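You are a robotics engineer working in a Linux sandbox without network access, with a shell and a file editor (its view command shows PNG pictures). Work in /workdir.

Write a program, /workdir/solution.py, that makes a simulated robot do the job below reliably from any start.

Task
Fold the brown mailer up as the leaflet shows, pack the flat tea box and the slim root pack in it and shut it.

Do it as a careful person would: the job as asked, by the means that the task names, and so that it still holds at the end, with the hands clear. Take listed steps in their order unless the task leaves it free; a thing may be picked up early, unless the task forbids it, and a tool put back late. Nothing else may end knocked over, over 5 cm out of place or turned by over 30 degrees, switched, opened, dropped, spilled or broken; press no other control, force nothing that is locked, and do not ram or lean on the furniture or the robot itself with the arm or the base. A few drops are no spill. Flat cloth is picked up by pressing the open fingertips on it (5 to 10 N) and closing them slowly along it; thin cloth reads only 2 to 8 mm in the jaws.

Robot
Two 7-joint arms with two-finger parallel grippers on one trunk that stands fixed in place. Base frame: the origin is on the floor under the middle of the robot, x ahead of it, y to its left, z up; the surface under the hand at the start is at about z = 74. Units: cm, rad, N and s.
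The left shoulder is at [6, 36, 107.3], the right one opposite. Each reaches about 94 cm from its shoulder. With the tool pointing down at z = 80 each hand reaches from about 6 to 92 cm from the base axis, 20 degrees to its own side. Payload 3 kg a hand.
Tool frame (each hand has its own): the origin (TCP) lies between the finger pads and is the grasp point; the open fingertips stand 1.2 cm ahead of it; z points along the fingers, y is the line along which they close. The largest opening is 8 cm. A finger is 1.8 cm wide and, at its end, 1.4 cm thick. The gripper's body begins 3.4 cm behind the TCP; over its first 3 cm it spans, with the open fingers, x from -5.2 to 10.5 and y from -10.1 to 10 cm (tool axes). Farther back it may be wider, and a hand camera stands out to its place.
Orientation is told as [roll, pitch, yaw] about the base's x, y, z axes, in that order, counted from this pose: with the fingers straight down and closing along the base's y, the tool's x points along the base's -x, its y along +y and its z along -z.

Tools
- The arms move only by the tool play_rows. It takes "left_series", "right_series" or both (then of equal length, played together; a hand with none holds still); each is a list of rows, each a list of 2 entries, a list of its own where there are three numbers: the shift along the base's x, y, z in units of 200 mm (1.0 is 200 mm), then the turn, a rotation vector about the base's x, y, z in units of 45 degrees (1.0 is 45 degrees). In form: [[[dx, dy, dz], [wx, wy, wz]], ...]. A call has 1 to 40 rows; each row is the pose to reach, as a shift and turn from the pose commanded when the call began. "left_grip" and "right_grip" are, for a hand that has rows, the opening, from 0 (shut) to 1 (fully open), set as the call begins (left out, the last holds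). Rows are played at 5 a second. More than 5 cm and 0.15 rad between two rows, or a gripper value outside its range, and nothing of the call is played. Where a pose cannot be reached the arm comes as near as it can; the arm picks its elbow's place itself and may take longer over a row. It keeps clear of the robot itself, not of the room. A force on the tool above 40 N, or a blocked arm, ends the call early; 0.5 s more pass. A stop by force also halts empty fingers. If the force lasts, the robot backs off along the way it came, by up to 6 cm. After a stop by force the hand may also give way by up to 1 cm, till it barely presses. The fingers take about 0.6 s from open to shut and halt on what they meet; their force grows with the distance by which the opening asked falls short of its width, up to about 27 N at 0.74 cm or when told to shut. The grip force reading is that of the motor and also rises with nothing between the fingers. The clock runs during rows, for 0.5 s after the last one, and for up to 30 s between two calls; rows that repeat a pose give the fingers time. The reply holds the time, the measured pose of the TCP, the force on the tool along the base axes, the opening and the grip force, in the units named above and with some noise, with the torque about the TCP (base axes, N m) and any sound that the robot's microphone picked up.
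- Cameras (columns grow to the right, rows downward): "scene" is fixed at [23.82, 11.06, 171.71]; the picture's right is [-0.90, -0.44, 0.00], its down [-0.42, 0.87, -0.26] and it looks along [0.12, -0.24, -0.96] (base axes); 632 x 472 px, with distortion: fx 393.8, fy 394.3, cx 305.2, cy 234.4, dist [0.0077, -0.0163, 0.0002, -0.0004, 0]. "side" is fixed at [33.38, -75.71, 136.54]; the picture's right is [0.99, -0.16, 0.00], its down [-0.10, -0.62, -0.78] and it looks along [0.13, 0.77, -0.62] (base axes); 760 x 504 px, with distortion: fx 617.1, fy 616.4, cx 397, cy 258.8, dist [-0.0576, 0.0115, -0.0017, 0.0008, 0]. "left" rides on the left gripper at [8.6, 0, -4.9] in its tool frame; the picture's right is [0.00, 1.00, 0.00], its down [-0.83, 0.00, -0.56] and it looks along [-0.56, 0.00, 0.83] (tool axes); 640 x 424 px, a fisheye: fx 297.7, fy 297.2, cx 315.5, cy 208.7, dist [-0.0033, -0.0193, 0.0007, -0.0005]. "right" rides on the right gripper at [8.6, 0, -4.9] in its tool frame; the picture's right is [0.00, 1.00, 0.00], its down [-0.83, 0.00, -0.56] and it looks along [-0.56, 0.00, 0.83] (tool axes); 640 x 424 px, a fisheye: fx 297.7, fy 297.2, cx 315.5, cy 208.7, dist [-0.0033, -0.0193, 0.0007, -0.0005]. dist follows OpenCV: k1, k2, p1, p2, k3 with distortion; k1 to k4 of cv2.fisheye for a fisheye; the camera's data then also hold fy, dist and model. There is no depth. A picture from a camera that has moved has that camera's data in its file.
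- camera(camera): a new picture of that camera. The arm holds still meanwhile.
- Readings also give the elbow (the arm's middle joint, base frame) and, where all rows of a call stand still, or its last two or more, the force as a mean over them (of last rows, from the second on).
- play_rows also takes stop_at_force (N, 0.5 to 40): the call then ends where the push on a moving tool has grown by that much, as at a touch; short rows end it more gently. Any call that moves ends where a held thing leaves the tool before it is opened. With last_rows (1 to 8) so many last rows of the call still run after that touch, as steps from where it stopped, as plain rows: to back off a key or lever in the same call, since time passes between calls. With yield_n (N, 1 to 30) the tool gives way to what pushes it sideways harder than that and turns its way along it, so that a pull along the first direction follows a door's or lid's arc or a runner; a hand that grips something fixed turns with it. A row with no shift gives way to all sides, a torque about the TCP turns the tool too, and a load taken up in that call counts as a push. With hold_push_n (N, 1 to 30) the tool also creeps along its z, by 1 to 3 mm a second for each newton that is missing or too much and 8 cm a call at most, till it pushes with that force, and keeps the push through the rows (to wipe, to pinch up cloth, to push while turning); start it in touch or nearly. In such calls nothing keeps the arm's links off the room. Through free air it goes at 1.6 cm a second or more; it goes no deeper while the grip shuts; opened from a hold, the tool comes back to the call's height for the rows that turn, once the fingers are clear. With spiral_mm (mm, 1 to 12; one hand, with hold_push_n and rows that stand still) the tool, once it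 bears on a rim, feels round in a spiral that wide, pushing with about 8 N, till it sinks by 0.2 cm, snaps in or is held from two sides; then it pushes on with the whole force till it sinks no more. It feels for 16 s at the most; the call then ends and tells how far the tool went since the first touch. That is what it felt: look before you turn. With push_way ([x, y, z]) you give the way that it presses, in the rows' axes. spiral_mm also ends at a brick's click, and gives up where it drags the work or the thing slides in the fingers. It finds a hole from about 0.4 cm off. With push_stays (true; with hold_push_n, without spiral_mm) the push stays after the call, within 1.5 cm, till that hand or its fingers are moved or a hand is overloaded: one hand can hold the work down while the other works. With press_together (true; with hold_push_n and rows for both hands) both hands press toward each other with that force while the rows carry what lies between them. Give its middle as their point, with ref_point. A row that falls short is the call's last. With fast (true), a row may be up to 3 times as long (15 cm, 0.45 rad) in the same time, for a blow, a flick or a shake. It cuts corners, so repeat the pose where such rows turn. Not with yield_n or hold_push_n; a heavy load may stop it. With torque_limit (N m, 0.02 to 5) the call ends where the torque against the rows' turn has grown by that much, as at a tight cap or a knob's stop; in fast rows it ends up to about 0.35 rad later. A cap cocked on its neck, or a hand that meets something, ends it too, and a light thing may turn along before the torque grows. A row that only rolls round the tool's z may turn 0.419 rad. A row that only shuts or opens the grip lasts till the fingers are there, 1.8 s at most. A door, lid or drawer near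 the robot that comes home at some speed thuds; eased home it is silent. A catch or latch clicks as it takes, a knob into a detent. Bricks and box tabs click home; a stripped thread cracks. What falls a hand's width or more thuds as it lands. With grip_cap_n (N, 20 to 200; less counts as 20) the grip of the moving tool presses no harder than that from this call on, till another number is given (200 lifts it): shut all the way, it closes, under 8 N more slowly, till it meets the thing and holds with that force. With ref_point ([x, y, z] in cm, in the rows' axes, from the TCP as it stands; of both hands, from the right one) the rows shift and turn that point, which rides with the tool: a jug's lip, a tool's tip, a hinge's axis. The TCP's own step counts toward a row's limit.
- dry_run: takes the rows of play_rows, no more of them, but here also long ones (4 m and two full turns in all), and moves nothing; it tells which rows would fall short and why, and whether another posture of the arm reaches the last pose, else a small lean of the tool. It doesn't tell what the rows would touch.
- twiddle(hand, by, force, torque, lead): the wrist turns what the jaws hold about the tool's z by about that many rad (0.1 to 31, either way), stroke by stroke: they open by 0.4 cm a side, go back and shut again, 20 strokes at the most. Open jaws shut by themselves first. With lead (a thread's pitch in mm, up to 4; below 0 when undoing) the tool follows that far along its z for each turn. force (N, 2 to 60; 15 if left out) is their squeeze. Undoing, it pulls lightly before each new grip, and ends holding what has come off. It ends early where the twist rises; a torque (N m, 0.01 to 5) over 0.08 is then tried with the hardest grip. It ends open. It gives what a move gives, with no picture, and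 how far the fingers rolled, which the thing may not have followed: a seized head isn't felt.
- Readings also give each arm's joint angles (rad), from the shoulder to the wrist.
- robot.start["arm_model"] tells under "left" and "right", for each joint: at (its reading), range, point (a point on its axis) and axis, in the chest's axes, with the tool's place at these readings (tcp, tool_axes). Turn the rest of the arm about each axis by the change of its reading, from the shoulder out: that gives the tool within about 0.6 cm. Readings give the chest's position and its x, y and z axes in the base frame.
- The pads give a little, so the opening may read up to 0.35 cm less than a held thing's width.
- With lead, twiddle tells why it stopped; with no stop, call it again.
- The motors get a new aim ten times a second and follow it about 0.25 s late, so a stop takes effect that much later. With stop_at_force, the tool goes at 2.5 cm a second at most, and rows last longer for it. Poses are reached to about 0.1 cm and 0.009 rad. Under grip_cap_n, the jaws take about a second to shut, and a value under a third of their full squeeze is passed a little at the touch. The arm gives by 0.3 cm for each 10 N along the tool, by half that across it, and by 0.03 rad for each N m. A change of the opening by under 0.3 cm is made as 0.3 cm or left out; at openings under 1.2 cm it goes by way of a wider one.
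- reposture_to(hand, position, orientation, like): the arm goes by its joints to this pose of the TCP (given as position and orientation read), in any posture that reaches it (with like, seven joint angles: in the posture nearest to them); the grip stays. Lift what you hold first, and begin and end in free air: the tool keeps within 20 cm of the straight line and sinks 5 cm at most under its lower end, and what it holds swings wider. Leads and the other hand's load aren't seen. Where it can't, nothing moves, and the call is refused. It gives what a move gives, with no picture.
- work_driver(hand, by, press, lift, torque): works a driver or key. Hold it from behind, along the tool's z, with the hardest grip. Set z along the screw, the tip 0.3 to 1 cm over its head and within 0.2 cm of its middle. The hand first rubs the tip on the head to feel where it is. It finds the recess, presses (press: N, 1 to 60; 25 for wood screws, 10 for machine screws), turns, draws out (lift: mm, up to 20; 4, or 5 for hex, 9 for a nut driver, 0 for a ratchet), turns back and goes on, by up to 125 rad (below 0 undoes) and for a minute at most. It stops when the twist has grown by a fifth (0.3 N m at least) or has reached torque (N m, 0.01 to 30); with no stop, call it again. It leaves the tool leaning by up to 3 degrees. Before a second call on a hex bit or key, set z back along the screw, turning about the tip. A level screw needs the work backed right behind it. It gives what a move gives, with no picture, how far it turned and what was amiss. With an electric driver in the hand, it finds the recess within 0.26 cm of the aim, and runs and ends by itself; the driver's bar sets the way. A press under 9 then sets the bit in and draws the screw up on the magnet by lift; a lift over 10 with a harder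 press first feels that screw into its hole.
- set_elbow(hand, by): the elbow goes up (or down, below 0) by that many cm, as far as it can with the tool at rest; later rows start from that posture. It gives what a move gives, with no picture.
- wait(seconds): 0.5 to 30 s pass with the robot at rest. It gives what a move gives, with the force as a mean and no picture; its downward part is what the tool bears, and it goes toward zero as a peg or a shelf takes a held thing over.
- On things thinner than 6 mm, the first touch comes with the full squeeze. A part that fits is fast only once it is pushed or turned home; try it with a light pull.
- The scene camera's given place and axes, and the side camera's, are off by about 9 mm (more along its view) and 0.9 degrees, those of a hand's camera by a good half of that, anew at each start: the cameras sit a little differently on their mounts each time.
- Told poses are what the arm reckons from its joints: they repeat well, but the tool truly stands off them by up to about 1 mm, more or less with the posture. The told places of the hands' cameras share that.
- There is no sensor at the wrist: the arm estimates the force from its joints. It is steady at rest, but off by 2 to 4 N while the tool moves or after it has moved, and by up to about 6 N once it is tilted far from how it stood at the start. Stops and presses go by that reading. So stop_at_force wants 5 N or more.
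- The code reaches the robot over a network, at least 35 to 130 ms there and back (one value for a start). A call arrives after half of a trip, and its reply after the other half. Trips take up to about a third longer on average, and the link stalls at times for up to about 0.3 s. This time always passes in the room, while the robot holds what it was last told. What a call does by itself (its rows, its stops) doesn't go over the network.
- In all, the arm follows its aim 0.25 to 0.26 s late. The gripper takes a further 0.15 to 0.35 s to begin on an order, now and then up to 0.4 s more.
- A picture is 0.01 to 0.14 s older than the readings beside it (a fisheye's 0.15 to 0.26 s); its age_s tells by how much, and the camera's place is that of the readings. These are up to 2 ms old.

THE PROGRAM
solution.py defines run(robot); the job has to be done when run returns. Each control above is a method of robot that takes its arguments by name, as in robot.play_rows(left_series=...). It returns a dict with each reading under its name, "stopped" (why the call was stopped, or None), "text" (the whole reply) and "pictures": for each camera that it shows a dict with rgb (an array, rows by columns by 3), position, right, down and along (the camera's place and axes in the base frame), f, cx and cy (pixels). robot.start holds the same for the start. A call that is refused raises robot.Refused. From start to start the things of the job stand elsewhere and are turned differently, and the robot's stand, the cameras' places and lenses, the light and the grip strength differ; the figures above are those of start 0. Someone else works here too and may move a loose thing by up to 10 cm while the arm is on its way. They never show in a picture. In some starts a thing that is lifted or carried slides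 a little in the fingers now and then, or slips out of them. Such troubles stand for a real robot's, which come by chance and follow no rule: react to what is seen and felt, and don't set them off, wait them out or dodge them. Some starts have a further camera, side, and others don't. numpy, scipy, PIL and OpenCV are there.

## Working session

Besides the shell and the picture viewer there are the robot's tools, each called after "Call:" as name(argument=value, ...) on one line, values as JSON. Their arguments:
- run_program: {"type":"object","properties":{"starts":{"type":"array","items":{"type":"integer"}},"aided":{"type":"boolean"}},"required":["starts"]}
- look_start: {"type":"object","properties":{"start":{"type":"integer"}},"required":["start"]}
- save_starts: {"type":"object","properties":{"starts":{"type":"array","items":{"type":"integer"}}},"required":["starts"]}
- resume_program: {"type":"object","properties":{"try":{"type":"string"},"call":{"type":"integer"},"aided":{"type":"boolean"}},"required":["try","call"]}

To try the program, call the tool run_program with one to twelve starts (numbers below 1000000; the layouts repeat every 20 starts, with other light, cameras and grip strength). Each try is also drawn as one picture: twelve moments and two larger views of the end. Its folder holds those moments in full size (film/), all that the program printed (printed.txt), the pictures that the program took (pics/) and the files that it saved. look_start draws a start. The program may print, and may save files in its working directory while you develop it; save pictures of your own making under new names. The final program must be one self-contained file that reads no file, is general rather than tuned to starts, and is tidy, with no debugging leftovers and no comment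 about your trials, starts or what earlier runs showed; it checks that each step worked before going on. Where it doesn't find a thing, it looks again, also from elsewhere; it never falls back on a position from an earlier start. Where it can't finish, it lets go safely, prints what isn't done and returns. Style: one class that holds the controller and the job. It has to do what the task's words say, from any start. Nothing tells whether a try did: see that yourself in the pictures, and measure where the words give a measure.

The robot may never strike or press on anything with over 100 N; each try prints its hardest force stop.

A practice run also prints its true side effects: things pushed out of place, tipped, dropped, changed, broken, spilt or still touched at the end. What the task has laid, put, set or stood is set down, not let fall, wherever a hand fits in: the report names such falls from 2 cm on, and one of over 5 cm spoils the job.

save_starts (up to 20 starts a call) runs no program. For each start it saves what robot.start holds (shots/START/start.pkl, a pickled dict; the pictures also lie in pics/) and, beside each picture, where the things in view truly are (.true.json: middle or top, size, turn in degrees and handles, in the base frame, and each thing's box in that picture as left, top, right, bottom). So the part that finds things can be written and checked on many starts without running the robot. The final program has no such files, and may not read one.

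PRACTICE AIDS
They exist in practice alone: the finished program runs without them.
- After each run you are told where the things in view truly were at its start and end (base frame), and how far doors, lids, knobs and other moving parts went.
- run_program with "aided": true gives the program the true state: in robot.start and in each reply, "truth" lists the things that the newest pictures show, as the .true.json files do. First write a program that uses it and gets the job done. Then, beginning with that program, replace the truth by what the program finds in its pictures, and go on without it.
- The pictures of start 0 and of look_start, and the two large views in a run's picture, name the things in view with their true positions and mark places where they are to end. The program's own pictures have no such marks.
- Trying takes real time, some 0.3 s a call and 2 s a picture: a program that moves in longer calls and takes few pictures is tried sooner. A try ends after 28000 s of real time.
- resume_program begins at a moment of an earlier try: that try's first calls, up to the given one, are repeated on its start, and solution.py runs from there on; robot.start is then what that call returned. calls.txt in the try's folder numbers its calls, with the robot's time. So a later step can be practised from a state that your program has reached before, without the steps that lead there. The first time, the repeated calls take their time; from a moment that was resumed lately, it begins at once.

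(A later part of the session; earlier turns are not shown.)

View /workdir/v/a.png

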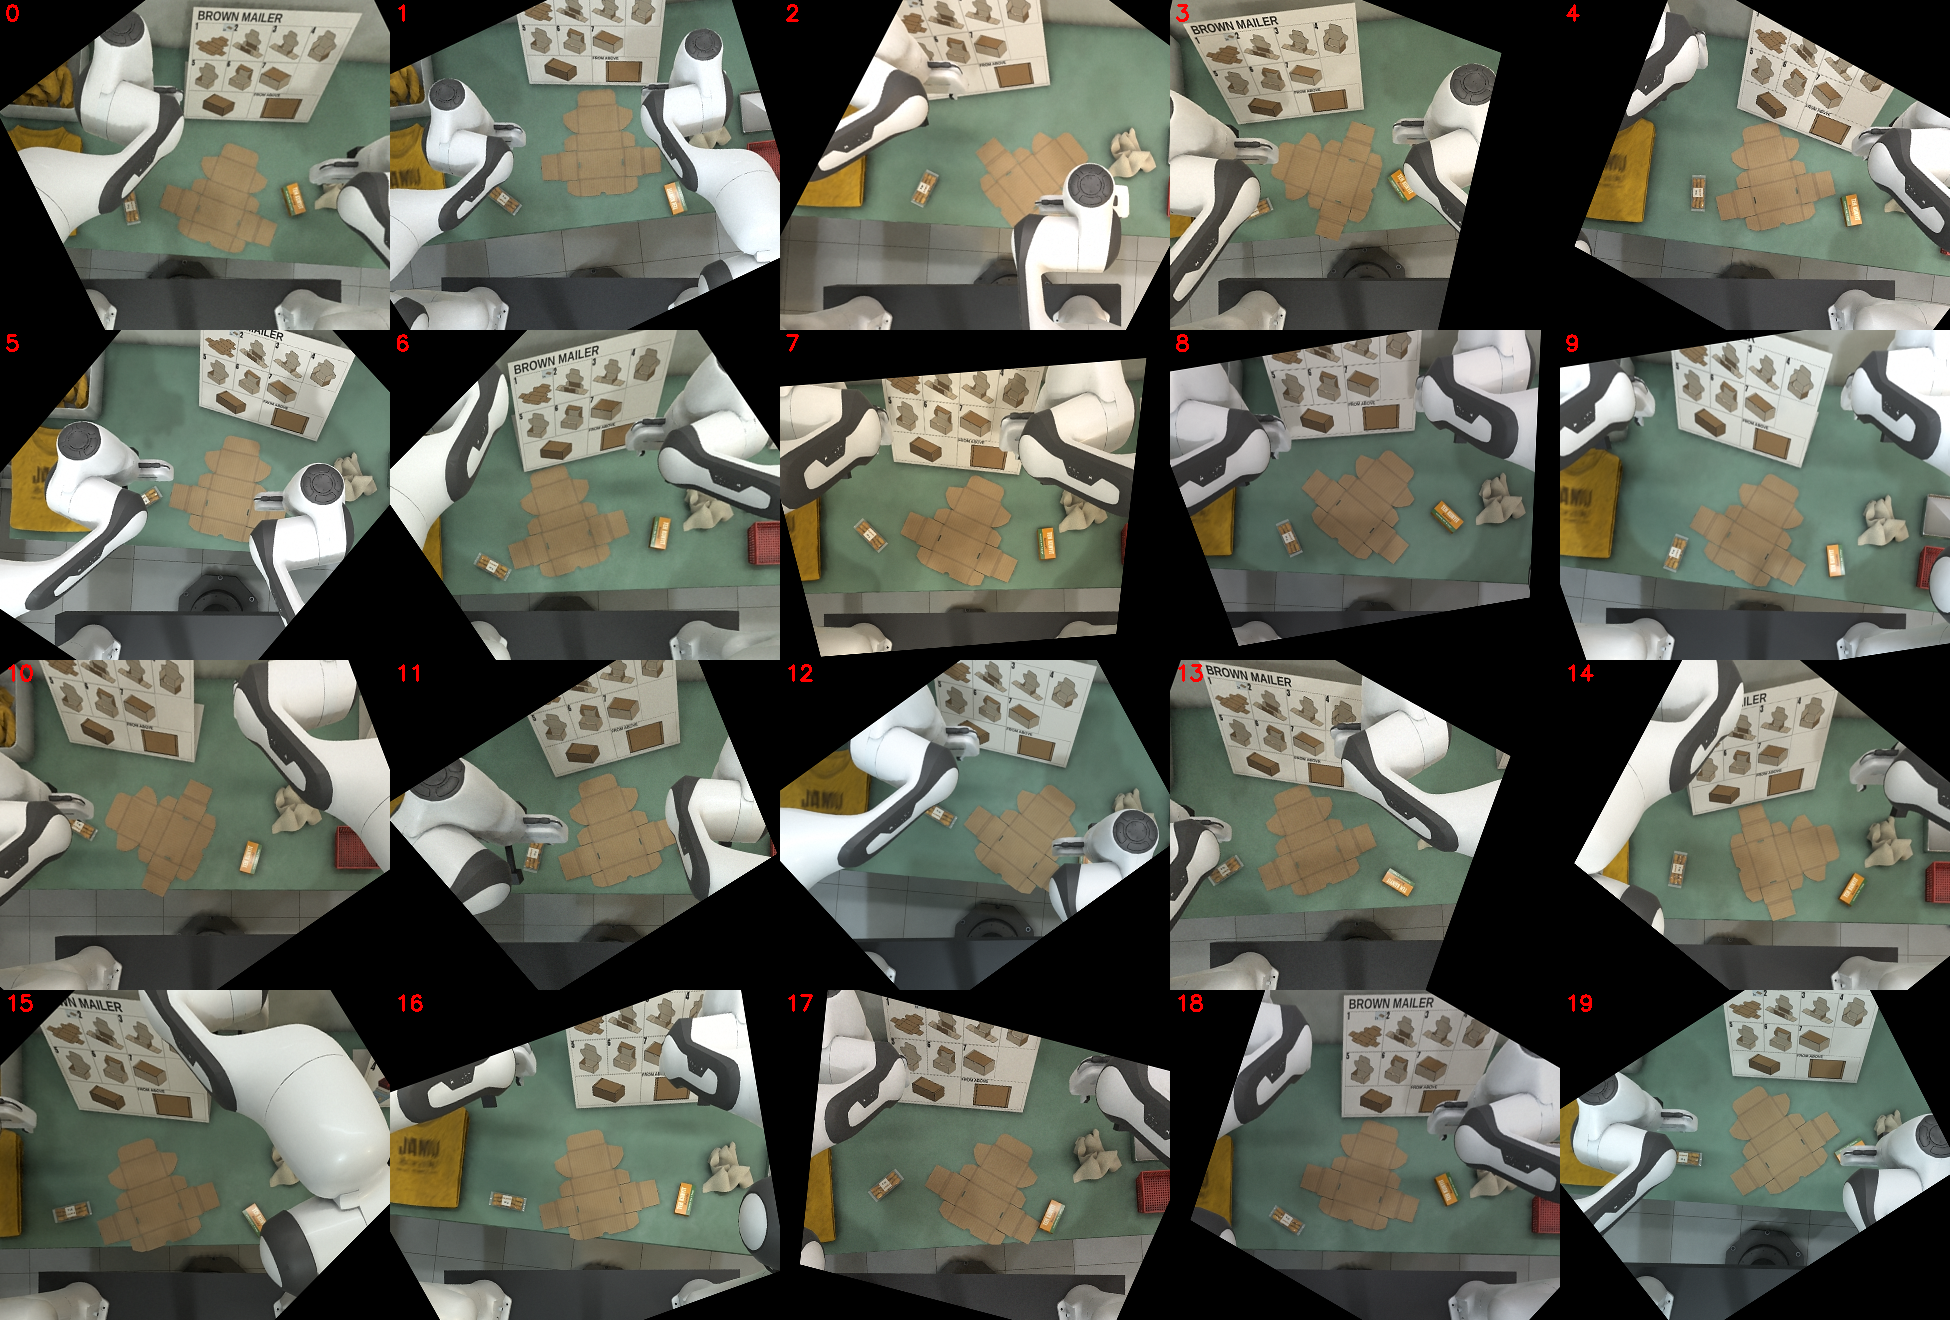

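```bash
cd /workdir && cat > dev/lib.py <<'EOF'
import numpy as np, pickle, math
from scipy.spatial.transform import Rotation as Rot, Slerp
np.set_printoptions(precision=2,suppress=True,linewidth=200)
R0=np.diag([-1.,1,-1])
def rx(a): return Rot.from_euler('x',a,degrees=True).as_matrix()
def ry(a): return Rot.from_euler('y',a,degrees=True).as_matrix()
def rz(a): return Rot.from_euler('z',a,degrees=True).as_matrix()
def V(*a): return np.array(a,float)
class Dev:
    def __init__(s,robot):
        s.r=robot; s.s=robot.start; s.cmd={}; s.T={}
        for h in ('left','right'): s.sync(h)
        s.upd()
    def upd(s):
        for t in s.s.get('truth') or []: s.T[t['name'].replace('brown mailer ','')]=t
    def pose(s,h):
        return V(*s.s[h+'_position']), Rot.from_euler('xyz',s.s[h+'_orientation']).as_matrix()@R0
    def sync(s,h): s.cmd[h]=s.pose(h)
    def F(s,h): return V(*s.s[h+'_contact_force'])
    def extra(s):
        return [l for l in s.s['text'].split('\n') if not l.startswith(('left_','right_','chest','t:','left joints','right joints'))]
    def path(s,paths,grips={},v=3.0,w=0.12,hold=0,**kw):
        n=max(len(p) for p in paths.values())
        P={h:[s.cmd[h]]+list(p)+[p[-1]]*(n-len(p)) for h,p in paths.items()}
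        out={h:[] for h in P}
        for i in range(n):
            k=1
            for h in P:
                (a,A),(b,B)=P[h][i],P[h][i+1]
                k=max(k,math.ceil(np.linalg.norm(b-a)/v-1e-6),math.ceil(Rot.from_matrix(B@A.T).magnitude()/w-1e-6))
            for h in P:
                (a,A),(b,B)=P[h][i],P[h][i+1]
                rv=Rot.from_matrix(B@A.T).as_rotvec()
                for j in range(1,k+1): out[h].append((a+(b-a)*j/k,Rot.from_rotvec(rv*j/k).as_matrix()@A))
        for h in out: out[h]+=[out[h][-1]]*hold
        N=len(out[h])
        for i in range(0,N,24):
            a=dict(kw)
            for h in out:
                p0,A=s.cmd[h]
                a[h+'_series']=[[((p-p0)/20).tolist(),(Rot.from_matrix(B@A.T).as_rotvec()/(np.pi/4)).tolist()] for p,B in out[h][i:i+24]]
                if h in grips: a[h+'_grip']=grips[h]/8
            s.s=s.r.play_rows(**a)
            for h in out: s.cmd[h]=out[h][i:i+24][-1]
            e=s.extra()
            if e: print('   >>',s.s['t'],e)
            if s.s['stopped'] or 'hold_push_n' in kw:
                for h in out: s.sync(h)
                if s.s['stopped']: return False
            else:
                for h in out:
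                    d=np.linalg.norm(s.pose(h)[0]-s.cmd[h][0])
                    if d>0.6: print('   short',h,round(d,2)); s.sync(h)
        return True
    def go(s,h,p=None,R=None,grip=None,d=None,**kw):
        p=s.cmd[h][0] if p is None else p
        if d is not None: p=p+d
        R=s.cmd[h][1] if R is None else R
        return s.path({h:[(p,R)]},{} if grip is None else {h:grip},**kw)
    def look(s,c='scene'):
        s.s=s.r.camera(camera=c); s.upd(); return s.s['pictures'][c]
    def angles(s,tag='',cams=('scene',)):
        seen={}
        for c in cams:
            s.look(c)
            for t in s.s.get('truth') or []: seen[t['name'].replace('brown mailer ','')]=t
        m=seen.get('brown mailer',{})
        ab=lambda k:''.join(w[0] for w in k.split()).upper()
        print(tag,'t',s.s['t'],m.get('centre'),m.get('yaw'),'tilt',m.get('tilt'),' '.join(f"{ab(k)}={t['now']:.0f}" for k,t in sorted(seen.items()) if 'now' in t))
    def frame(s):
        m=s.T['brown mailer']; s.M=rz(m['yaw']); s.o=V(m['centre'][0],m['centre'][1],74)
    def W(s,*p): return s.o+s.M@V(*p)
    def L(s,p): return s.M.T@(p-s.o)
EOF
cat > mk.sh <<'EOF'
#!/bin/bash
cat "$@" > /workdir/solution.py
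EOF
chmod +x mk.sh
cat > dev/e1.py <<'EOF'
def run(robot):
    d=Dev(robot)
    d.go('left',V(45,25,100),R0)
    d.go('right',V(45,-20,100),R0)
    # pictures of the right hand from the left camera
    d.go('left',V(45,6,92),rx(-56)@rz(-90)@R0)
    for yaw,g in ((0,8),(0,0),(90,0),(-90,4)):
        d.go('right',V(45,-14,96),rz(yaw)@R0,grip=g,hold=4)
        d.look('left')
    d.go('left',V(45,30,105),R0)
    # support function
    P=V(45,-5,0)
    P=V(62,-25,0)
    d.go('right',V(60,-24,95),R0,grip=0,hold=4)
    for name,Rr in [('0',np.eye(3))]+[('y%d'%a,ry(a)) for a in (-15,-25,-35,-45,-55,-65,15,25,35)]+[('x%d'%a,rx(a)) for a in (15,25,35,45)]:
        Rt=rz(90)@Rr@R0
        d.go('right',V(60,-24,84),Rt)
        d.go('right',V(60,-24,73),stop_at_force=5,v=0.5)
        p,Rm=d.pose('right')
        print(name,'h',round(p[2]-74,2),'down in tool',-Rm[2],d.F('right'),d.s['right_ft_torque'])
        d.go('right',V(60,-24,84))
EOF
./mk.sh dev/lib.py dev/e1.py
```

```text
(no output)
```

Call:
run_program(starts=[15], aided=true)

```text
start 15: the program ran to its end; ended at 122 s after 56 calls; force stops 1, the hardest at 40 N; side effects: none; picture: runs/005_start15/film.png
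truly, at the start (base frame, cm): brown mailer middle [35.6, 10.9, 74.1], turned -70.0 degrees; flat tea box middle [33.6, -20.9, 74.8], turned -146.0 degrees; brown mailer inside top [36.0, 11.1, 74.3], turned -70.0 degrees; slim root pack middle [35.6, 38.4, 74.8], turned 104.0 degrees; brown mailer left lid wing middle [46.6, 24.2, 74.1], turned to 0.0 degrees (shut 90.0, open 0.0); brown mailer left back ear middle [39.3, 22.4, 74.1], turned to 0.0 degrees (shut 90.0, open 0.0); brown mailer tuck flap middle [56.1, 18.3, 74.1], turned to -0.0 degrees (shut 90.0, open 0.0); brown mailer lid middle [49.6, 16.0, 74.1], turned to -0.0 degrees (shut 90.0, open 0.0); folded yellow t-shirt middle [44.7, 67.9, 76.9], turned -87.0 degrees; brown mailer left inner wall middle [29.8, 26.9, 74.1], turned to -0.0 degrees (shut 90.0, open 0.0); brown mailer left wall top middle [30.9, 24.0, 74.1], turned to -0.0 degrees (shut 90.0, open 0.0); folded yellow t-shirt middle [46.4, 68.4, 74.9], turned -90.0 degrees; brown mailer left outer wall middle [32.0, 21.0, 74.1], turned to -0.0 degrees (shut 90.0, open 0.0); leaflet middle [76.7, 15.1, 87.3], turned -95.0 degrees; brown mailer back wall middle [42.7, 13.5, 74.1], turned to -0.0 degrees (shut 90.0, open 0.0); brown mailer right lid wing middle [52.5, 7.7, 74.1], turned to 0.0 degrees (shut 90.0, open 0.0)
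truly, at the end (base frame, cm): brown mailer middle [35.6, 10.9, 74.1], turned -70.0 degrees; flat tea box middle [33.6, -20.9, 74.8], turned -146.0 degrees; brown mailer inside top [36.0, 11.1, 74.3], turned -70.0 degrees; slim root pack middle [35.6, 38.4, 74.8], turned 104.0 degrees; muslin middle [52.9, -31.6, 75.7], its own corners [[62.1, -31.7, 74.1], [57.8, -26.0, 74.1], [44.8, -25.1, 74.1], [50.0, -41.4, 74.1]], 23% lying open; brown mailer right inner wall middle [41.4, -5.0, 74.1], turned to -0.0 degrees (shut 90.0, open 0.0); steel platter middle [57.4, -52.4, 75.2], turned -88.0 degrees; brown mailer right wall top middle [40.3, -2.1, 74.1], turned to -0.0 degrees (shut 90.0, open 0.0); brown mailer left lid wing middle [46.6, 24.2, 74.1], turned to 0.0 degrees (shut 90.0, open 0.0); brown mailer left back ear middle [39.3, 22.4, 74.1], turned to 0.0 degrees (shut 90.0, open 0.0); brown mailer right back ear middle [45.7, 4.5, 74.1], turned to 0.0 degrees (shut 90.0, open 0.0); brown mailer right outer wall middle [39.2, 0.9, 74.1], turned to -0.0 degrees (shut 90.0, open 0.0); brown mailer right lid wing middle [52.5, 7.7, 74.1], turned to 0.0 degrees (shut 90.0, open 0.0); brown mailer lid middle [49.6, 16.0, 74.1], turned to -0.0 degrees (shut 90.0, open 0.0); brown mailer left wall top middle [30.9, 24.0, 74.1], turned to -0.0 degrees (shut 90.0, open 0.0); brown mailer left inner wall middle [29.8, 26.9, 74.1], turned to -0.0 degrees (shut 90.0, open 0.0)
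truly, parts that move: brown mailer left lid wing turns from 90 (shut) to 0 (open) degrees: 0 at the start, 0 to 0 on the way, 0 at the end; brown mailer left back ear turns from 90 (shut) to 0 (open) degrees: 0 at the start, 0 to 0 on the way, 0 at the end; brown mailer tuck flap turns from 90 (shut) to 0 (open) degrees: -0 at the start, -0 to -0 on the way, -0 at the end; brown mailer lid turns from 90 (shut) to 0 (open) degrees: -0 at the start, -0 to -0 on the way, -0 at the end; brown mailer left inner wall turns from 90 (shut) to 0 (open) degrees: -0 at the start, -0 to -0 on the way, -0 at the end; brown mailer left wall top turns from 90 (shut) to 0 (open) degrees: -0 at the start, -0 to -0 on the way, -0 at the end; brown mailer left outer wall turns from 90 (shut) to 0 (open) degrees: -0 at the start, -0 to -0 on the way, -0 at the end; brown mailer back wall turns from 90 (shut) to 0 (open) degrees: -0 at the start, -0 to -0 on the way, -0 at the end
by as much as was asked; the commanded pose now lies on the row's line, as far along as the tool got"]
y-55 h 5.01 down in tool [ 0.82 -0.    0.57] [ 0.6  0.7 -1.4] [0.12, 0.19, -0.04]
   >> 74.3 ["stopped in row 8 (right hand): the force on the tool changed by as much as was asked; the commanded pose now lies on the row's line, as far along as the tool got"]
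y-65 h 7.03 down in tool [ 0.91 -0.    0.42] [ 1.1 -0.4 -3.4] [0.32, 0.26, -0.14]
   >> 82.5 ["stopped in row 19 (right hand): the force on the tool changed by as much as was asked; the commanded pose now lies on the row's line, as far along as the tool got"]
y15 h 1.43 down in tool [-0.26  0.    0.97] [-0.9  1.6  1.1] [-0.11, -0.07, 0.25]
   >> 89.0 ["stopped in row 19 (right hand): the force on the tool changed by as much as was asked; the commanded pose now lies on the row's line, as far along as the tool got"]
y25 h 1.5 down in tool [-0.42 -0.    0.91] [-1.1 -1.1  2.8] [0.29, -0.11, 0.18]
   >> 95.5 ["stopped in row 19 (right hand): the force on the tool changed by as much as was asked; the commanded pose now lies on the row's line, as far along as the tool got"]
y35 h 1.51 down in tool [-0.57 -0.    0.82] [-0.6  0.3  0.3] [0.0, 0.03, 0.19]
   >> 102.7 ["stopped in row 19 (right hand): the force on the tool changed by as much as was asked; the commanded pose now lies on the row's line, as far along as the tool got"]
x15 h 1.54 down in tool [-0.   -0.26  0.97] [-1.6  1.1  1.7] [-0.14, -0.18, 0.0]
   >> 109.2 ["stopped in row 19 (right hand): the force on the tool changed by as much as was asked; the commanded pose now lies on the row's line, as far along as the tool got"]
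x25 h 1.68 down in tool [-0.   -0.42  0.91] [-0.1  0.6 -0.5] [-0.1, 0.09, -0.07]
   >> 115.1 ['stops so far: 1, the hardest at 40 N', 'stopped in row 17 (right hand): the force on the tool passed its limit at 40 N (the readings are from after the stop); the commanded pose is now the measured one']
x35 h 2.54 down in tool [ 0.   -0.58  0.82] [-1.7 -0.1  3.4] [-0.02, -0.29, -0.14]
   >> 116.4 ['stops so far: 1, the hardest at 40 N']
   >> 117.4 ['stops so far: 1, the hardest at 40 N']
   >> 120.7 ['stops so far: 1, the hardest at 40 N', "stopped in row 14 (right hand): the force on the tool changed by as much as was asked; the commanded pose now lies on the row's line, as far along as the tool got"]
x45 h 4.16 down in tool [-0.   -0.7   0.71] [-1.2 -0.1 -0.1] [-0.08, 0.02, -0.13]
   >> 121.7 ['stops so far: 1, the hardest at 40 N']
```

```bash
cd /workdir && grep -v ">>" runs/005_start15/printed.txt; python3 -c "
from PIL import Image
import glob
fs=sorted(glob.glob('runs/005_start15/pics/*left.png'))[1:]
W=Image.new('RGB',(640*2,424*2))
for i,f in enumerate(fs[:4]):
    W.paste(Image.open(f).rotate(180),((i%2)*640,(i//2)*424))
W.resize((1920,1272),Image.BICUBIC).save('v/a.png')
"
```

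```text
0 h 1.24 down in tool [-0. -0.  1.] [-0.7 -0.8  0.8] [0.04, 0.04, 0.11]
y-15 h 1.43 down in tool [0.26 0.01 0.97] [-0.2  1.5 -1. ] [-0.11, 0.13, 0.06]
y-25 h 1.51 down in tool [ 0.42 -0.    0.91] [-1.9 -0.7  2.9] [0.04, 0.2, 0.01]
y-35 h 1.52 down in tool [0.57 0.   0.82] [ 1.1 -0.1 -1.5] [0.19, 0.22, 0.02]
y-45 h 3.23 down in tool [ 0.7  -0.    0.71] [ 0.2 -0.2 -2.8] [0.27, 0.14, -0.14]
y-55 h 5.01 down in tool [ 0.82 -0.    0.57] [ 0.6  0.7 -1.4] [0.12, 0.19, -0.04]
y-65 h 7.03 down in tool [ 0.91 -0.    0.42] [ 1.1 -0.4 -3.4] [0.32, 0.26, -0.14]
y15 h 1.43 down in tool [-0.26  0.    0.97] [-0.9  1.6  1.1] [-0.11, -0.07, 0.25]
y25 h 1.5 down in tool [-0.42 -0.    0.91] [-1.1 -1.1  2.8] [0.29, -0.11, 0.18]
y35 h 1.51 down in tool [-0.57 -0.    0.82] [-0.6  0.3  0.3] [0.0, 0.03, 0.19]
x15 h 1.54 down in tool [-0.   -0.26  0.97] [-1.6  1.1  1.7] [-0.14, -0.18, 0.0]
x25 h 1.68 down in tool [-0.   -0.42  0.91] [-0.1  0.6 -0.5] [-0.1, 0.09, -0.07]
x35 h 2.54 down in tool [ 0.   -0.58  0.82] [-1.7 -0.1  3.4] [-0.02, -0.29, -0.14]
x45 h 4.16 down in tool [-0.   -0.7   0.71] [-1.2 -0.1 -0.1] [-0.08, 0.02, -0.13]
```

View /workdir/v/a.png

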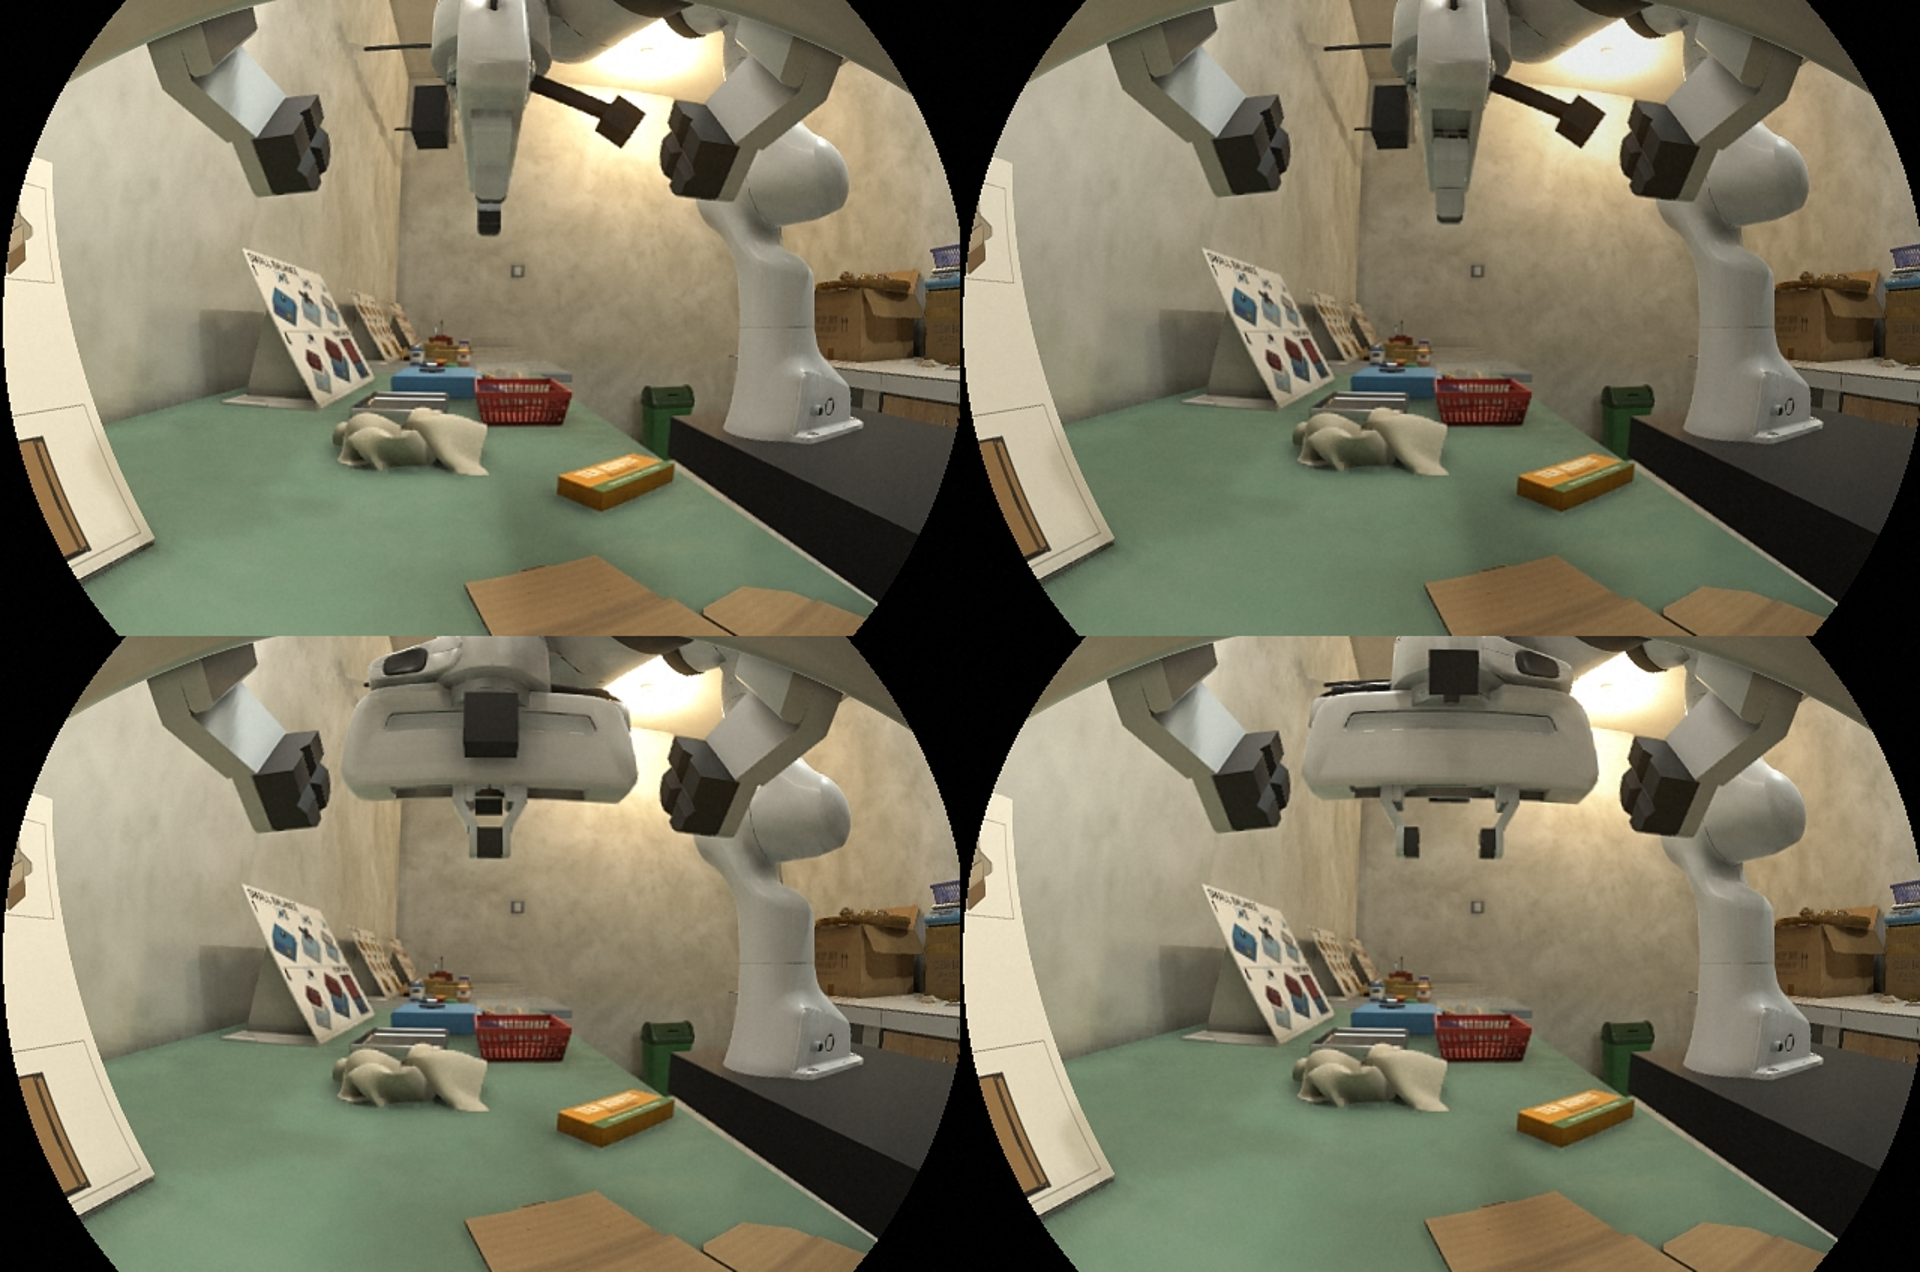

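```bash
cd /workdir && cat >> dev/lib.py <<'EOF'
    FLAT={'back wall':(0,7.5),'front wall':(0,-7.5),'left back ear':(-9.49,7.35),'right back ear':(9.49,7.35),'left front ear':(-9.49,-7.35),'right front ear':(9.49,-7.35),'left inner wall':(-16.99,0),'right inner wall':(16.99,0),'left lid wing':(-8.75,14.82),'right lid wing':(8.75,14.82),'left outer wall':(-10.7,0),'right outer wall':(10.7,0),'lid':(0,14.84),'tuck flap':(0,21.79),'brown mailer':(0,0),'left wall top':(-13.89,0),'right wall top':(13.89,0)}
    def fitflat(s):
        ks=[k for k in s.FLAT if k in s.T]
        A=np.array([s.FLAT[k] for k in ks]); B=np.array([s.T[k]['centre'][:2] for k in ks])
        a=A-A.mean(0); b=B-B.mean(0)
        yaw=np.degrees(np.arctan2((a[:,0]*b[:,1]-a[:,1]*b[:,0]).sum(),(a*b).sum()))
        s.M=rz(yaw); s.o=V(*(B.mean(0)-s.M[:2,:2]@A.mean(0)),74)
        print('fit',s.o,round(yaw,2),len(ks))
    def O(s,cam,tx=0,ty=0):
        """tool pointing down, camera toward direction cam (deg in mailer frame), then tilted about mailer X, Y"""
        return s.M@rx(tx)@ry(ty)@rz(cam+180)@R0
EOF
cat > dev/e2.py <<'EOF'
def run(robot):
    d=Dev(robot); d.fitflat(); W=d.W; O=d.O
    d.path({'left':[(W(-15,0,15),O(180))],'right':[(W(15,-7,15),O(0,-3))]},{'left':0,'right':8})
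    d.go('left',W(-5.5,2,3),O(180,0,-20))
    d.go('left',d=V(0,0,-3),stop_at_force=8,v=0.3)
    print('left on floor',d.L(d.pose('left')[0]),d.F('left'))
    d.go('left',d=V(0,0,-0.3),hold=3)
    print('left on floor',d.L(d.pose('left')[0]),d.F('left'))
    Rr=O(0,4,0)
    def tip(y,z): # front pad's lower inner edge at (y,z)
        ty=Rr[:,1]*np.sign(Rr[:,1]@d.M[:,1])
        return (W(5,y,z)+ty*4-Rr[:,2]*1.22,Rr)
    d.path({'right':[tip(-11.3,5),tip(-11.3,1)]})
    d.path({'right':[tip(-11.3,-1)]},stop_at_force=5,v=0.2)
    z0=d.L(d.pose('right')[0]-tip(0,0)[0]+d.o)[2]
    print('z0',z0,d.F('right'))
    d.path({'right':[tip(-11.3,0.05+z0)]},hold=2)
    for y in (-10.5,-10.3,-10.2):
        d.path({'right':[tip(y,0.05+z0)]},v=0.2,hold=3); print(y,d.M.T@d.F('right'),d.M.T@d.F('left'))
    def arc(a,r): return tip(-4.66-r*np.cos(np.radians(a)),0.05+r*np.sin(np.radians(a)))
    d.path({'right':[arc(a,5.54) for a in range(2,21,2)]},hold=2)
    print(d.M.T@d.F('right'),d.M.T@d.F('left'))
    d.angles('20',('right','scene'))
    last=20
    for top in (45,70,90,110,130):
        rr=lambda a: np.interp(a,[20,45],[5.54,5.0])
        d.path({'right':[arc(a,rr(a)) for a in range(last,top+1,5)]},hold=3)
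        print(d.M.T@d.F('right'),d.M.T@d.F('left'))
        d.angles('held %d'%top,('right',))
        back=max(top-60,20)
        d.path({'right':[arc(a,rr(a)) for a in range(top,back-1,-5)]},hold=3)
        d.angles('back %d'%back,('right',))
        last=back
    d.s=robot.wait(seconds=20)
    d.angles('waited',('right','side'))
EOF
./mk.sh dev/lib.py dev/e2.py
```

```text
(no output)
```

Call:
run_program(starts=[16], aided=true)

```text
start 16: the program crashed; ended at 22 s after 13 calls; force stops 0; side effects: parcel is still touched; picture: runs/006_start16/film.png
truly, at the start (base frame, cm): brown mailer middle [37.9, -2.7, 74.1], turned -78.0 degrees; flat tea box middle [39.2, -30.9, 74.8], turned -13.0 degrees; brown mailer inside top [38.3, -2.6, 74.3], turned -78.0 degrees; slim root pack middle [39.0, 27.5, 74.8], turned -101.0 degrees; leaflet middle [80.1, -15.9, 87.3], turned -88.0 degrees; brown mailer left lid wing middle [50.5, 9.0, 74.1], turned to 0.0 degrees (shut 90.0, open 0.0); muslin middle [48.9, -44.4, 75.8], its own corners [[57.9, -46.8, 74.5], [54.6, -39.7, 74.1], [41.7, -37.0, 74.1], [44.6, -53.7, 74.1]], 23% lying open; brown mailer tuck flap middle [59.2, 1.9, 74.1], turned to -0.0 degrees (shut 90.0, open 0.0); brown mailer right lid wing middle [54.3, -8.1, 74.1], turned to 0.0 degrees (shut 90.0, open 0.0); brown mailer right inner wall middle [41.5, -19.3, 74.1], turned to -0.0 degrees (shut 90.0, open 0.0); brown mailer right back ear middle [47.1, -10.4, 74.1], turned to 0.0 degrees (shut 90.0, open 0.0); brown mailer lid middle [52.4, 0.4, 74.1], turned to -0.0 degrees (shut 90.0, open 0.0); brown mailer left back ear middle [43.1, 8.1, 74.1], turned to 0.0 degrees (shut 90.0, open 0.0); brown mailer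 right wall top middle [40.9, -16.3, 74.1], turned to -0.0 degrees (shut 90.0, open 0.0); brown mailer right outer wall middle [40.2, -13.2, 74.1], turned to -0.0 degrees (shut 90.0, open 0.0); brown mailer back wall middle [45.3, -1.1, 74.1], turned to -0.0 degrees (shut 90.0, open 0.0)
truly, at the end (base frame, cm): brown mailer middle [38.1, -2.7, 74.1], turned -77.0 degrees; flat tea box middle [39.2, -30.9, 74.8], turned -13.0 degrees; brown mailer inside top [38.5, -2.6, 74.3], turned -77.0 degrees; slim root pack middle [39.0, 27.5, 74.8], turned -101.0 degrees; brown mailer right front ear middle [33.0, -13.6, 74.2], turned to 0.0 degrees (shut 90.0, open 0.0); brown mailer left outer wall middle [35.8, 7.8, 74.2], turned to 0.0 degrees (shut 90.0, open 0.0); brown mailer front wall middle [30.8, -4.3, 74.2], turned to 0.0 degrees (shut 90.0, open 0.0); brown mailer left back ear middle [43.2, 8.2, 74.2], turned to 0.0 degrees (shut 90.0, open 0.0); brown mailer back wall middle [45.5, -1.0, 74.1], turned to -0.0 degrees (shut 90.0, open 0.0); brown mailer left wall top middle [35.1, 10.9, 74.2], turned to -0.0 degrees (shut 90.0, open 0.0); brown mailer right outer wall middle [40.5, -13.1, 74.2], turned to 0.0 degrees (shut 90.0, open 0.0); brown mailer left front ear middle [28.9, 5.0, 74.2], turned to 0.0 degrees (shut 90.0, open 0.0); brown mailer right wall top middle [41.2, -16.2, 74.2], turned to -0.0 degrees (shut 90.0, open 0.0); brown mailer left inner wall middle [34.4, 13.9, 74.2], turned to -0.0 degrees (shut 90.0, open 0.0); brown mailer left lid wing middle [50.7, 9.1, 74.2], turned to 0.0 degrees (shut 90.0, open 0.0); brown mailer right inner wall middle [41.9, -19.3, 74.2], turned to -0.0 degrees (shut 90.0, open 0.0)
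truly, parts that move: brown mailer left lid wing turns from 90 (shut) to 0 (open) degrees: 0 at the start, 0 to 0 on the way, 0 at the end; brown mailer tuck flap turns from 90 (shut) to 0 (open) degrees: -0 at the start, -0 to -0 on the way, -0 at the end; brown mailer right lid wing turns from 90 (shut) to 0 (open) degrees: 0 at the start, 0 to 0 on the way, 0 at the end; brown mailer right inner wall turns from 90 (shut) to 0 (open) degrees: -0 at the start, -0 to -0 on the way, -0 at the end; brown mailer right back ear turns from 90 (shut) to 0 (open) degrees: 0 at the start, 0 to 0 on the way, 0 at the end; brown mailer lid turns from 90 (shut) to 0 (open) degrees: -0 at the start, -0 to -0 on the way, -0 at the end; brown mailer left back ear turns from 90 (shut) to 0 (open) degrees: 0 at the start, 0 to 0 on the way, 0 at the end; brown mailer right wall top turns from 90 (shut) to 0 (open) degrees: -0 at the start, -0 to -0 on the way, -0 at the end
fit [37.92 -2.72 74.  ] -77.72 11
   >> 7.5 ["stopped in row 6 (left hand): the force on the tool changed by as much as was asked; the commanded pose now lies on the row's line, as far along as the tool got"]
left on floor [-5.5   1.95  1.76] [0.2 0.8 1. ]
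left on floor [-5.49  1.96  1.74] [-1.   1.3  8.5]
   >> 12.9 ["stopped in row 7 (right hand): the force on the tool changed by as much as was asked; the commanded pose now lies on the row's line, as far along as the tool got"]
z0 0.09394596370651698 [-0.2  0.4  2.7]
-10.5 [ 1.05 -1.76 -0.2 ] [-0.84  0.39  0.7 ]
-10.3 [ 0.94 -1.33 -0.5 ] [-0.79  0.58  0.7 ]
-10.2 [ 1.29 -1.61  0.  ] [-0.72  0.46  0.7 ]
[-0.03 -1.53 -0.8 ] [-0.64  0.34  0.7 ]
Traceback (most recent call last):
  File "solution.py", line 107, in run
    d.angles('20',('right','scene'))
    ~~~~~~~~^^^^^^^^^^^^^^^^^^^^^^^^
  File "solution.py", line 69, in angles
    print(tag,'t',s.s['t'],m.get('centre'),m.get('yaw'),'tilt',m.get('tilt'),' '.join(f"{ab(k)}={t['now']:.0f}" for k,t in sorted(seen.items()) if 'now' in t))
                  ~~~^^^^^
KeyError: 't'
```

```bash
cd /workdir && python3 - <<'EOF'
s=open('dev/lib.py').read()
s=s.replace("s.s=s.r.camera(camera=c); s.upd(); return s.s['pictures'][c]","s.s={**s.s,**s.r.camera(camera=c)}; s.upd(); return s.s['pictures'][c]")
open('dev/lib.py','w').write(s)
s=open('dev/e2.py').read()
s=s.replace("""    d.go('left',d=V(0,0,-0.3),hold=3)
""","""    d.go('left',hold=6,hold_push_n=10,push_way=[0,0,-1],push_stays=True)
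""")
s=s.replace("d.s=robot.wait(seconds=20)","robot.wait(seconds=20)")
open('dev/e2.py','w').write(s)
EOF
./mk.sh dev/lib.py dev/e2.py
```

```text
(no output)
```

Call:
run_program(starts=[16], aided=true)

```text
start 16: the program ran to its end; ended at 82 s after 36 calls; force stops 0; side effects: parcel is still touched; picture: runs/007_start16/film.png
truly, at the start (base frame, cm): brown mailer middle [37.9, -2.7, 74.1], turned -78.0 degrees; flat tea box middle [39.2, -30.9, 74.8], turned -13.0 degrees; brown mailer inside top [38.3, -2.6, 74.3], turned -78.0 degrees; slim root pack middle [39.0, 27.5, 74.8], turned -101.0 degrees; leaflet middle [80.1, -15.9, 87.3], turned -88.0 degrees; brown mailer left lid wing middle [50.5, 9.0, 74.1], turned to 0.0 degrees (shut 90.0, open 0.0); muslin middle [48.9, -44.4, 75.8], its own corners [[57.9, -46.8, 74.5], [54.6, -39.7, 74.1], [41.7, -37.0, 74.1], [44.6, -53.7, 74.1]], 23% lying open; brown mailer tuck flap middle [59.2, 1.9, 74.1], turned to -0.0 degrees (shut 90.0, open 0.0); brown mailer right lid wing middle [54.3, -8.1, 74.1], turned to 0.0 degrees (shut 90.0, open 0.0); brown mailer right inner wall middle [41.5, -19.3, 74.1], turned to -0.0 degrees (shut 90.0, open 0.0); brown mailer right back ear middle [47.1, -10.4, 74.1], turned to 0.0 degrees (shut 90.0, open 0.0); brown mailer lid middle [52.4, 0.4, 74.1], turned to -0.0 degrees (shut 90.0, open 0.0); brown mailer left back ear middle [43.1, 8.1, 74.1], turned to 0.0 degrees (shut 90.0, open 0.0); brown mailer right wall top middle [40.9, -16.3, 74.1], turned to -0.0 degrees (shut 90.0, open 0.0); brown mailer right outer wall middle [40.2, -13.2, 74.1], turned to -0.0 degrees (shut 90.0, open 0.0); brown mailer back wall middle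 [45.3, -1.1, 74.1], turned to -0.0 degrees (shut 90.0, open 0.0)
truly, at the end (base frame, cm): brown mailer middle [38.1, -2.7, 74.1], turned -77.0 degrees; brown mailer inside top [38.5, -2.7, 74.3], turned -77.0 degrees; slim root pack middle [39.0, 27.5, 74.8], turned -101.0 degrees; brown mailer left outer wall middle [35.7, 7.7, 74.2], turned to 0.0 degrees (shut 90.0, open 0.0); brown mailer left back ear middle [43.1, 8.2, 74.2], turned to 0.0 degrees (shut 90.0, open 0.0); brown mailer back wall middle [45.5, -1.0, 74.1], turned to 0.0 degrees (shut 90.0, open 0.0); brown mailer left wall top middle [35.0, 10.8, 74.2], turned to -0.0 degrees (shut 90.0, open 0.0); brown mailer right outer wall middle [40.6, -13.2, 74.2], turned to -0.0 degrees (shut 90.0, open 0.0); brown mailer right front ear middle [33.2, -13.7, 74.2], turned to 0.0 degrees (shut 90.0, open 0.0); brown mailer front wall middle [30.9, -4.5, 74.2], turned to 0.4 degrees (shut 90.0, open 0.0); brown mailer left front ear middle [28.8, 4.8, 74.2], turned to 0.0 degrees (shut 90.0, open 0.0); brown mailer right wall top middle [41.3, -16.3, 74.2], turned to -0.0 degrees (shut 90.0, open 0.0); brown mailer left inner wall middle [34.2, 13.8, 74.2], turned to -0.0 degrees (shut 90.0, open 0.0); brown mailer right back ear middle [47.5, -10.3, 74.2], turned to 0.0 degrees (shut 90.0, open 0.0); brown mailer left lid wing middle [50.6, 9.2, 74.2], turned to 0.0 degrees (shut 90.0, open 0.0); brown mailer right inner wall middle [42.0, -19.3, 74.2], turned to 0.0 degrees (shut 90.0, open 0.0)
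truly, parts that move: brown mailer left lid wing turns from 90 (shut) to 0 (open) degrees: 0 at the start, 0 to 0 on the way, 0 at the end; brown mailer tuck flap turns from 90 (shut) to 0 (open) degrees: -0 at the start, -0 to -0 on the way, -0 at the end; brown mailer right lid wing turns from 90 (shut) to 0 (open) degrees: 0 at the start, 0 to 0 on the way, 0 at the end; brown mailer right inner wall turns from 90 (shut) to 0 (open) degrees: -0 at the start, -0 to -0 on the way, 0 at the end; brown mailer right back ear turns from 90 (shut) to 0 (open) degrees: 0 at the start, 0 to 0 on the way, 0 at the end; brown mailer lid turns from 90 (shut) to 0 (open) degrees: -0 at the start, -0 to -0 on the way, -0 at the end; brown mailer left back ear turns from 90 (shut) to 0 (open) degrees: 0 at the start, 0 to 0 on the way, 0 at the end; brown mailer right wall top turns from 90 (shut) to 0 (open) degrees: -0 at the start, -0 to -0 on the way, -0 at the end
fit [37.92 -2.72 74.  ] -77.72 11
   >> 7.5 ["stopped in row 6 (left hand): the force on the tool changed by as much as was asked; the commanded pose now lies on the row's line, as far along as the tool got"]
left on floor [-5.5   1.95  1.76] [0.2 0.8 1. ]
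left on floor [-5.49  1.96  1.74] [-1.2  1.4  8.9]
   >> 13.5 ["stopped in row 7 (right hand): the force on the tool changed by as much as was asked; the commanded pose now lies on the row's line, as far along as the tool got"]
z0 0.08394596370651186 [ 0.2 -1.5  3.3]
-10.5 [-0.05 -0.71  3.6 ] [-1.07 -0.69  8.7 ]
-10.3 [ 1.11 -1.47  2.2 ] [-1.53 -0.9   9.1 ]
-10.2 [ 1.22 -1.9   1.4 ] [-1.36 -0.62  8.6 ]
[ 1.   -3.39  1.2 ] [-1.51 -1.31  9.  ]
20 t 22.6 [38.1, -2.7, 74.1] -77.0 tilt 0 BW=0 FW=0 LBE=0 LFE=0 LIW=-0 LLW=0 LOW=0 LWT=-0 RFE=0 RIW=-0 ROW=0 RWT=-0
[ 0.03 -0.31  0.6 ] [-1.78  0.29 11.  ]
held 45 t 25.3 [38.1, -2.7, 74.1] -77.0 tilt 0 BW=0 FW=0 LBE=0 LFE=0 LIW=-0 LLW=0 LOW=0 LWT=-0 RBE=0 RFE=0 ROW=0 RWT=-0
back 20 t 27.8 [38.1, -2.7, 74.1] -77.0 tilt 0 BW=0 FW=0 LBE=0 LFE=0 LIW=-0 LLW=0 LOW=0 LWT=-0 RFE=0 RIW=-0 ROW=0 RWT=-0
[-0.74 -1.07  0.8 ] [-1.65 -1.48  9.  ]
held 70 t 31.4 [38.1, -2.7, 74.1] -77.0 tilt 0 BW=0 FW=0 LBE=0 LFE=0 LIW=-0 LLW=0 LOW=0 LWT=-0 RBE=0 RFE=0 ROW=0 RWT=-0
back 20 t 34.9 [38.1, -2.7, 74.1] -77.0 tilt 0 BW=0 FW=0 LBE=0 LFE=0 LIW=-0 LLW=0 LOW=0 LWT=-0 RFE=0 RIW=-0 ROW=0 RWT=-0
[ 0.49 -1.03 -0.2 ] [-1.61 -1.29  8.9 ]
held 90 t 39.3 [38.1, -2.7, 74.1] -77.0 tilt 0 BW=0 FW=0 LBE=0 LFE=0 LIW=-0 LLW=0 LOW=0 LWT=-0 RBE=0 RFE=0 ROW=-0 RWT=-0
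back 30 t 43.2 [38.1, -2.7, 74.1] -77.0 tilt 0 BW=0 FW=0 LBE=0 LFE=0 LIW=-0 LLW=0 LOW=0 LWT=-0 RFE=0 RIW=0 ROW=-0 RWT=-0
[-1.06 -1.1   1.7 ] [-2.25  0.49 10.9 ]
held 110 t 48.0 [38.1, -2.7, 74.1] -77.0 tilt 0 BW=0 FW=0 LBE=0 LFE=0 LIW=-0 LLW=0 LOW=0 LWT=-0 RBE=0 RFE=0 ROW=-0 RWT=-0
back 50 t 51.9 [38.1, -2.7, 74.1] -77.0 tilt 0 BW=0 FW=0 LBE=0 LFE=0 LIW=-0 LLW=0 LOW=0 LWT=-0 RBE=0 RFE=0 ROW=-0 RWT=-0
[-1.53 -1.41  1.3 ] [-2.07  0.35 10.9 ]
held 130 t 56.7 [38.1, -2.7, 74.1] -77.0 tilt 0 BW=0 FW=0 LBE=0 LFE=0 LIW=-0 LOW=0 LWT=-0 RBE=0 RFE=0 RIW=0 ROW=-0 RWT=-0
back 70 t 60.6 [38.1, -2.7, 74.1] -77.0 tilt 0 BW=0 FW=0 LBE=0 LFE=0 LIW=-0 LLW=0 LOW=0 LWT=-0 RBE=0 RFE=0 ROW=-0 RWT=-0
waited t 60.6 [38.1, -2.7, 74.1] -77.0 tilt 0 BW=0 FW=0 LBE=0 LFE=0 LIW=-0 LLW=0 LOW=0 LWT=-0 RBE=0 RFE=0 RIW=0 ROW=-0 RWT=-0
```

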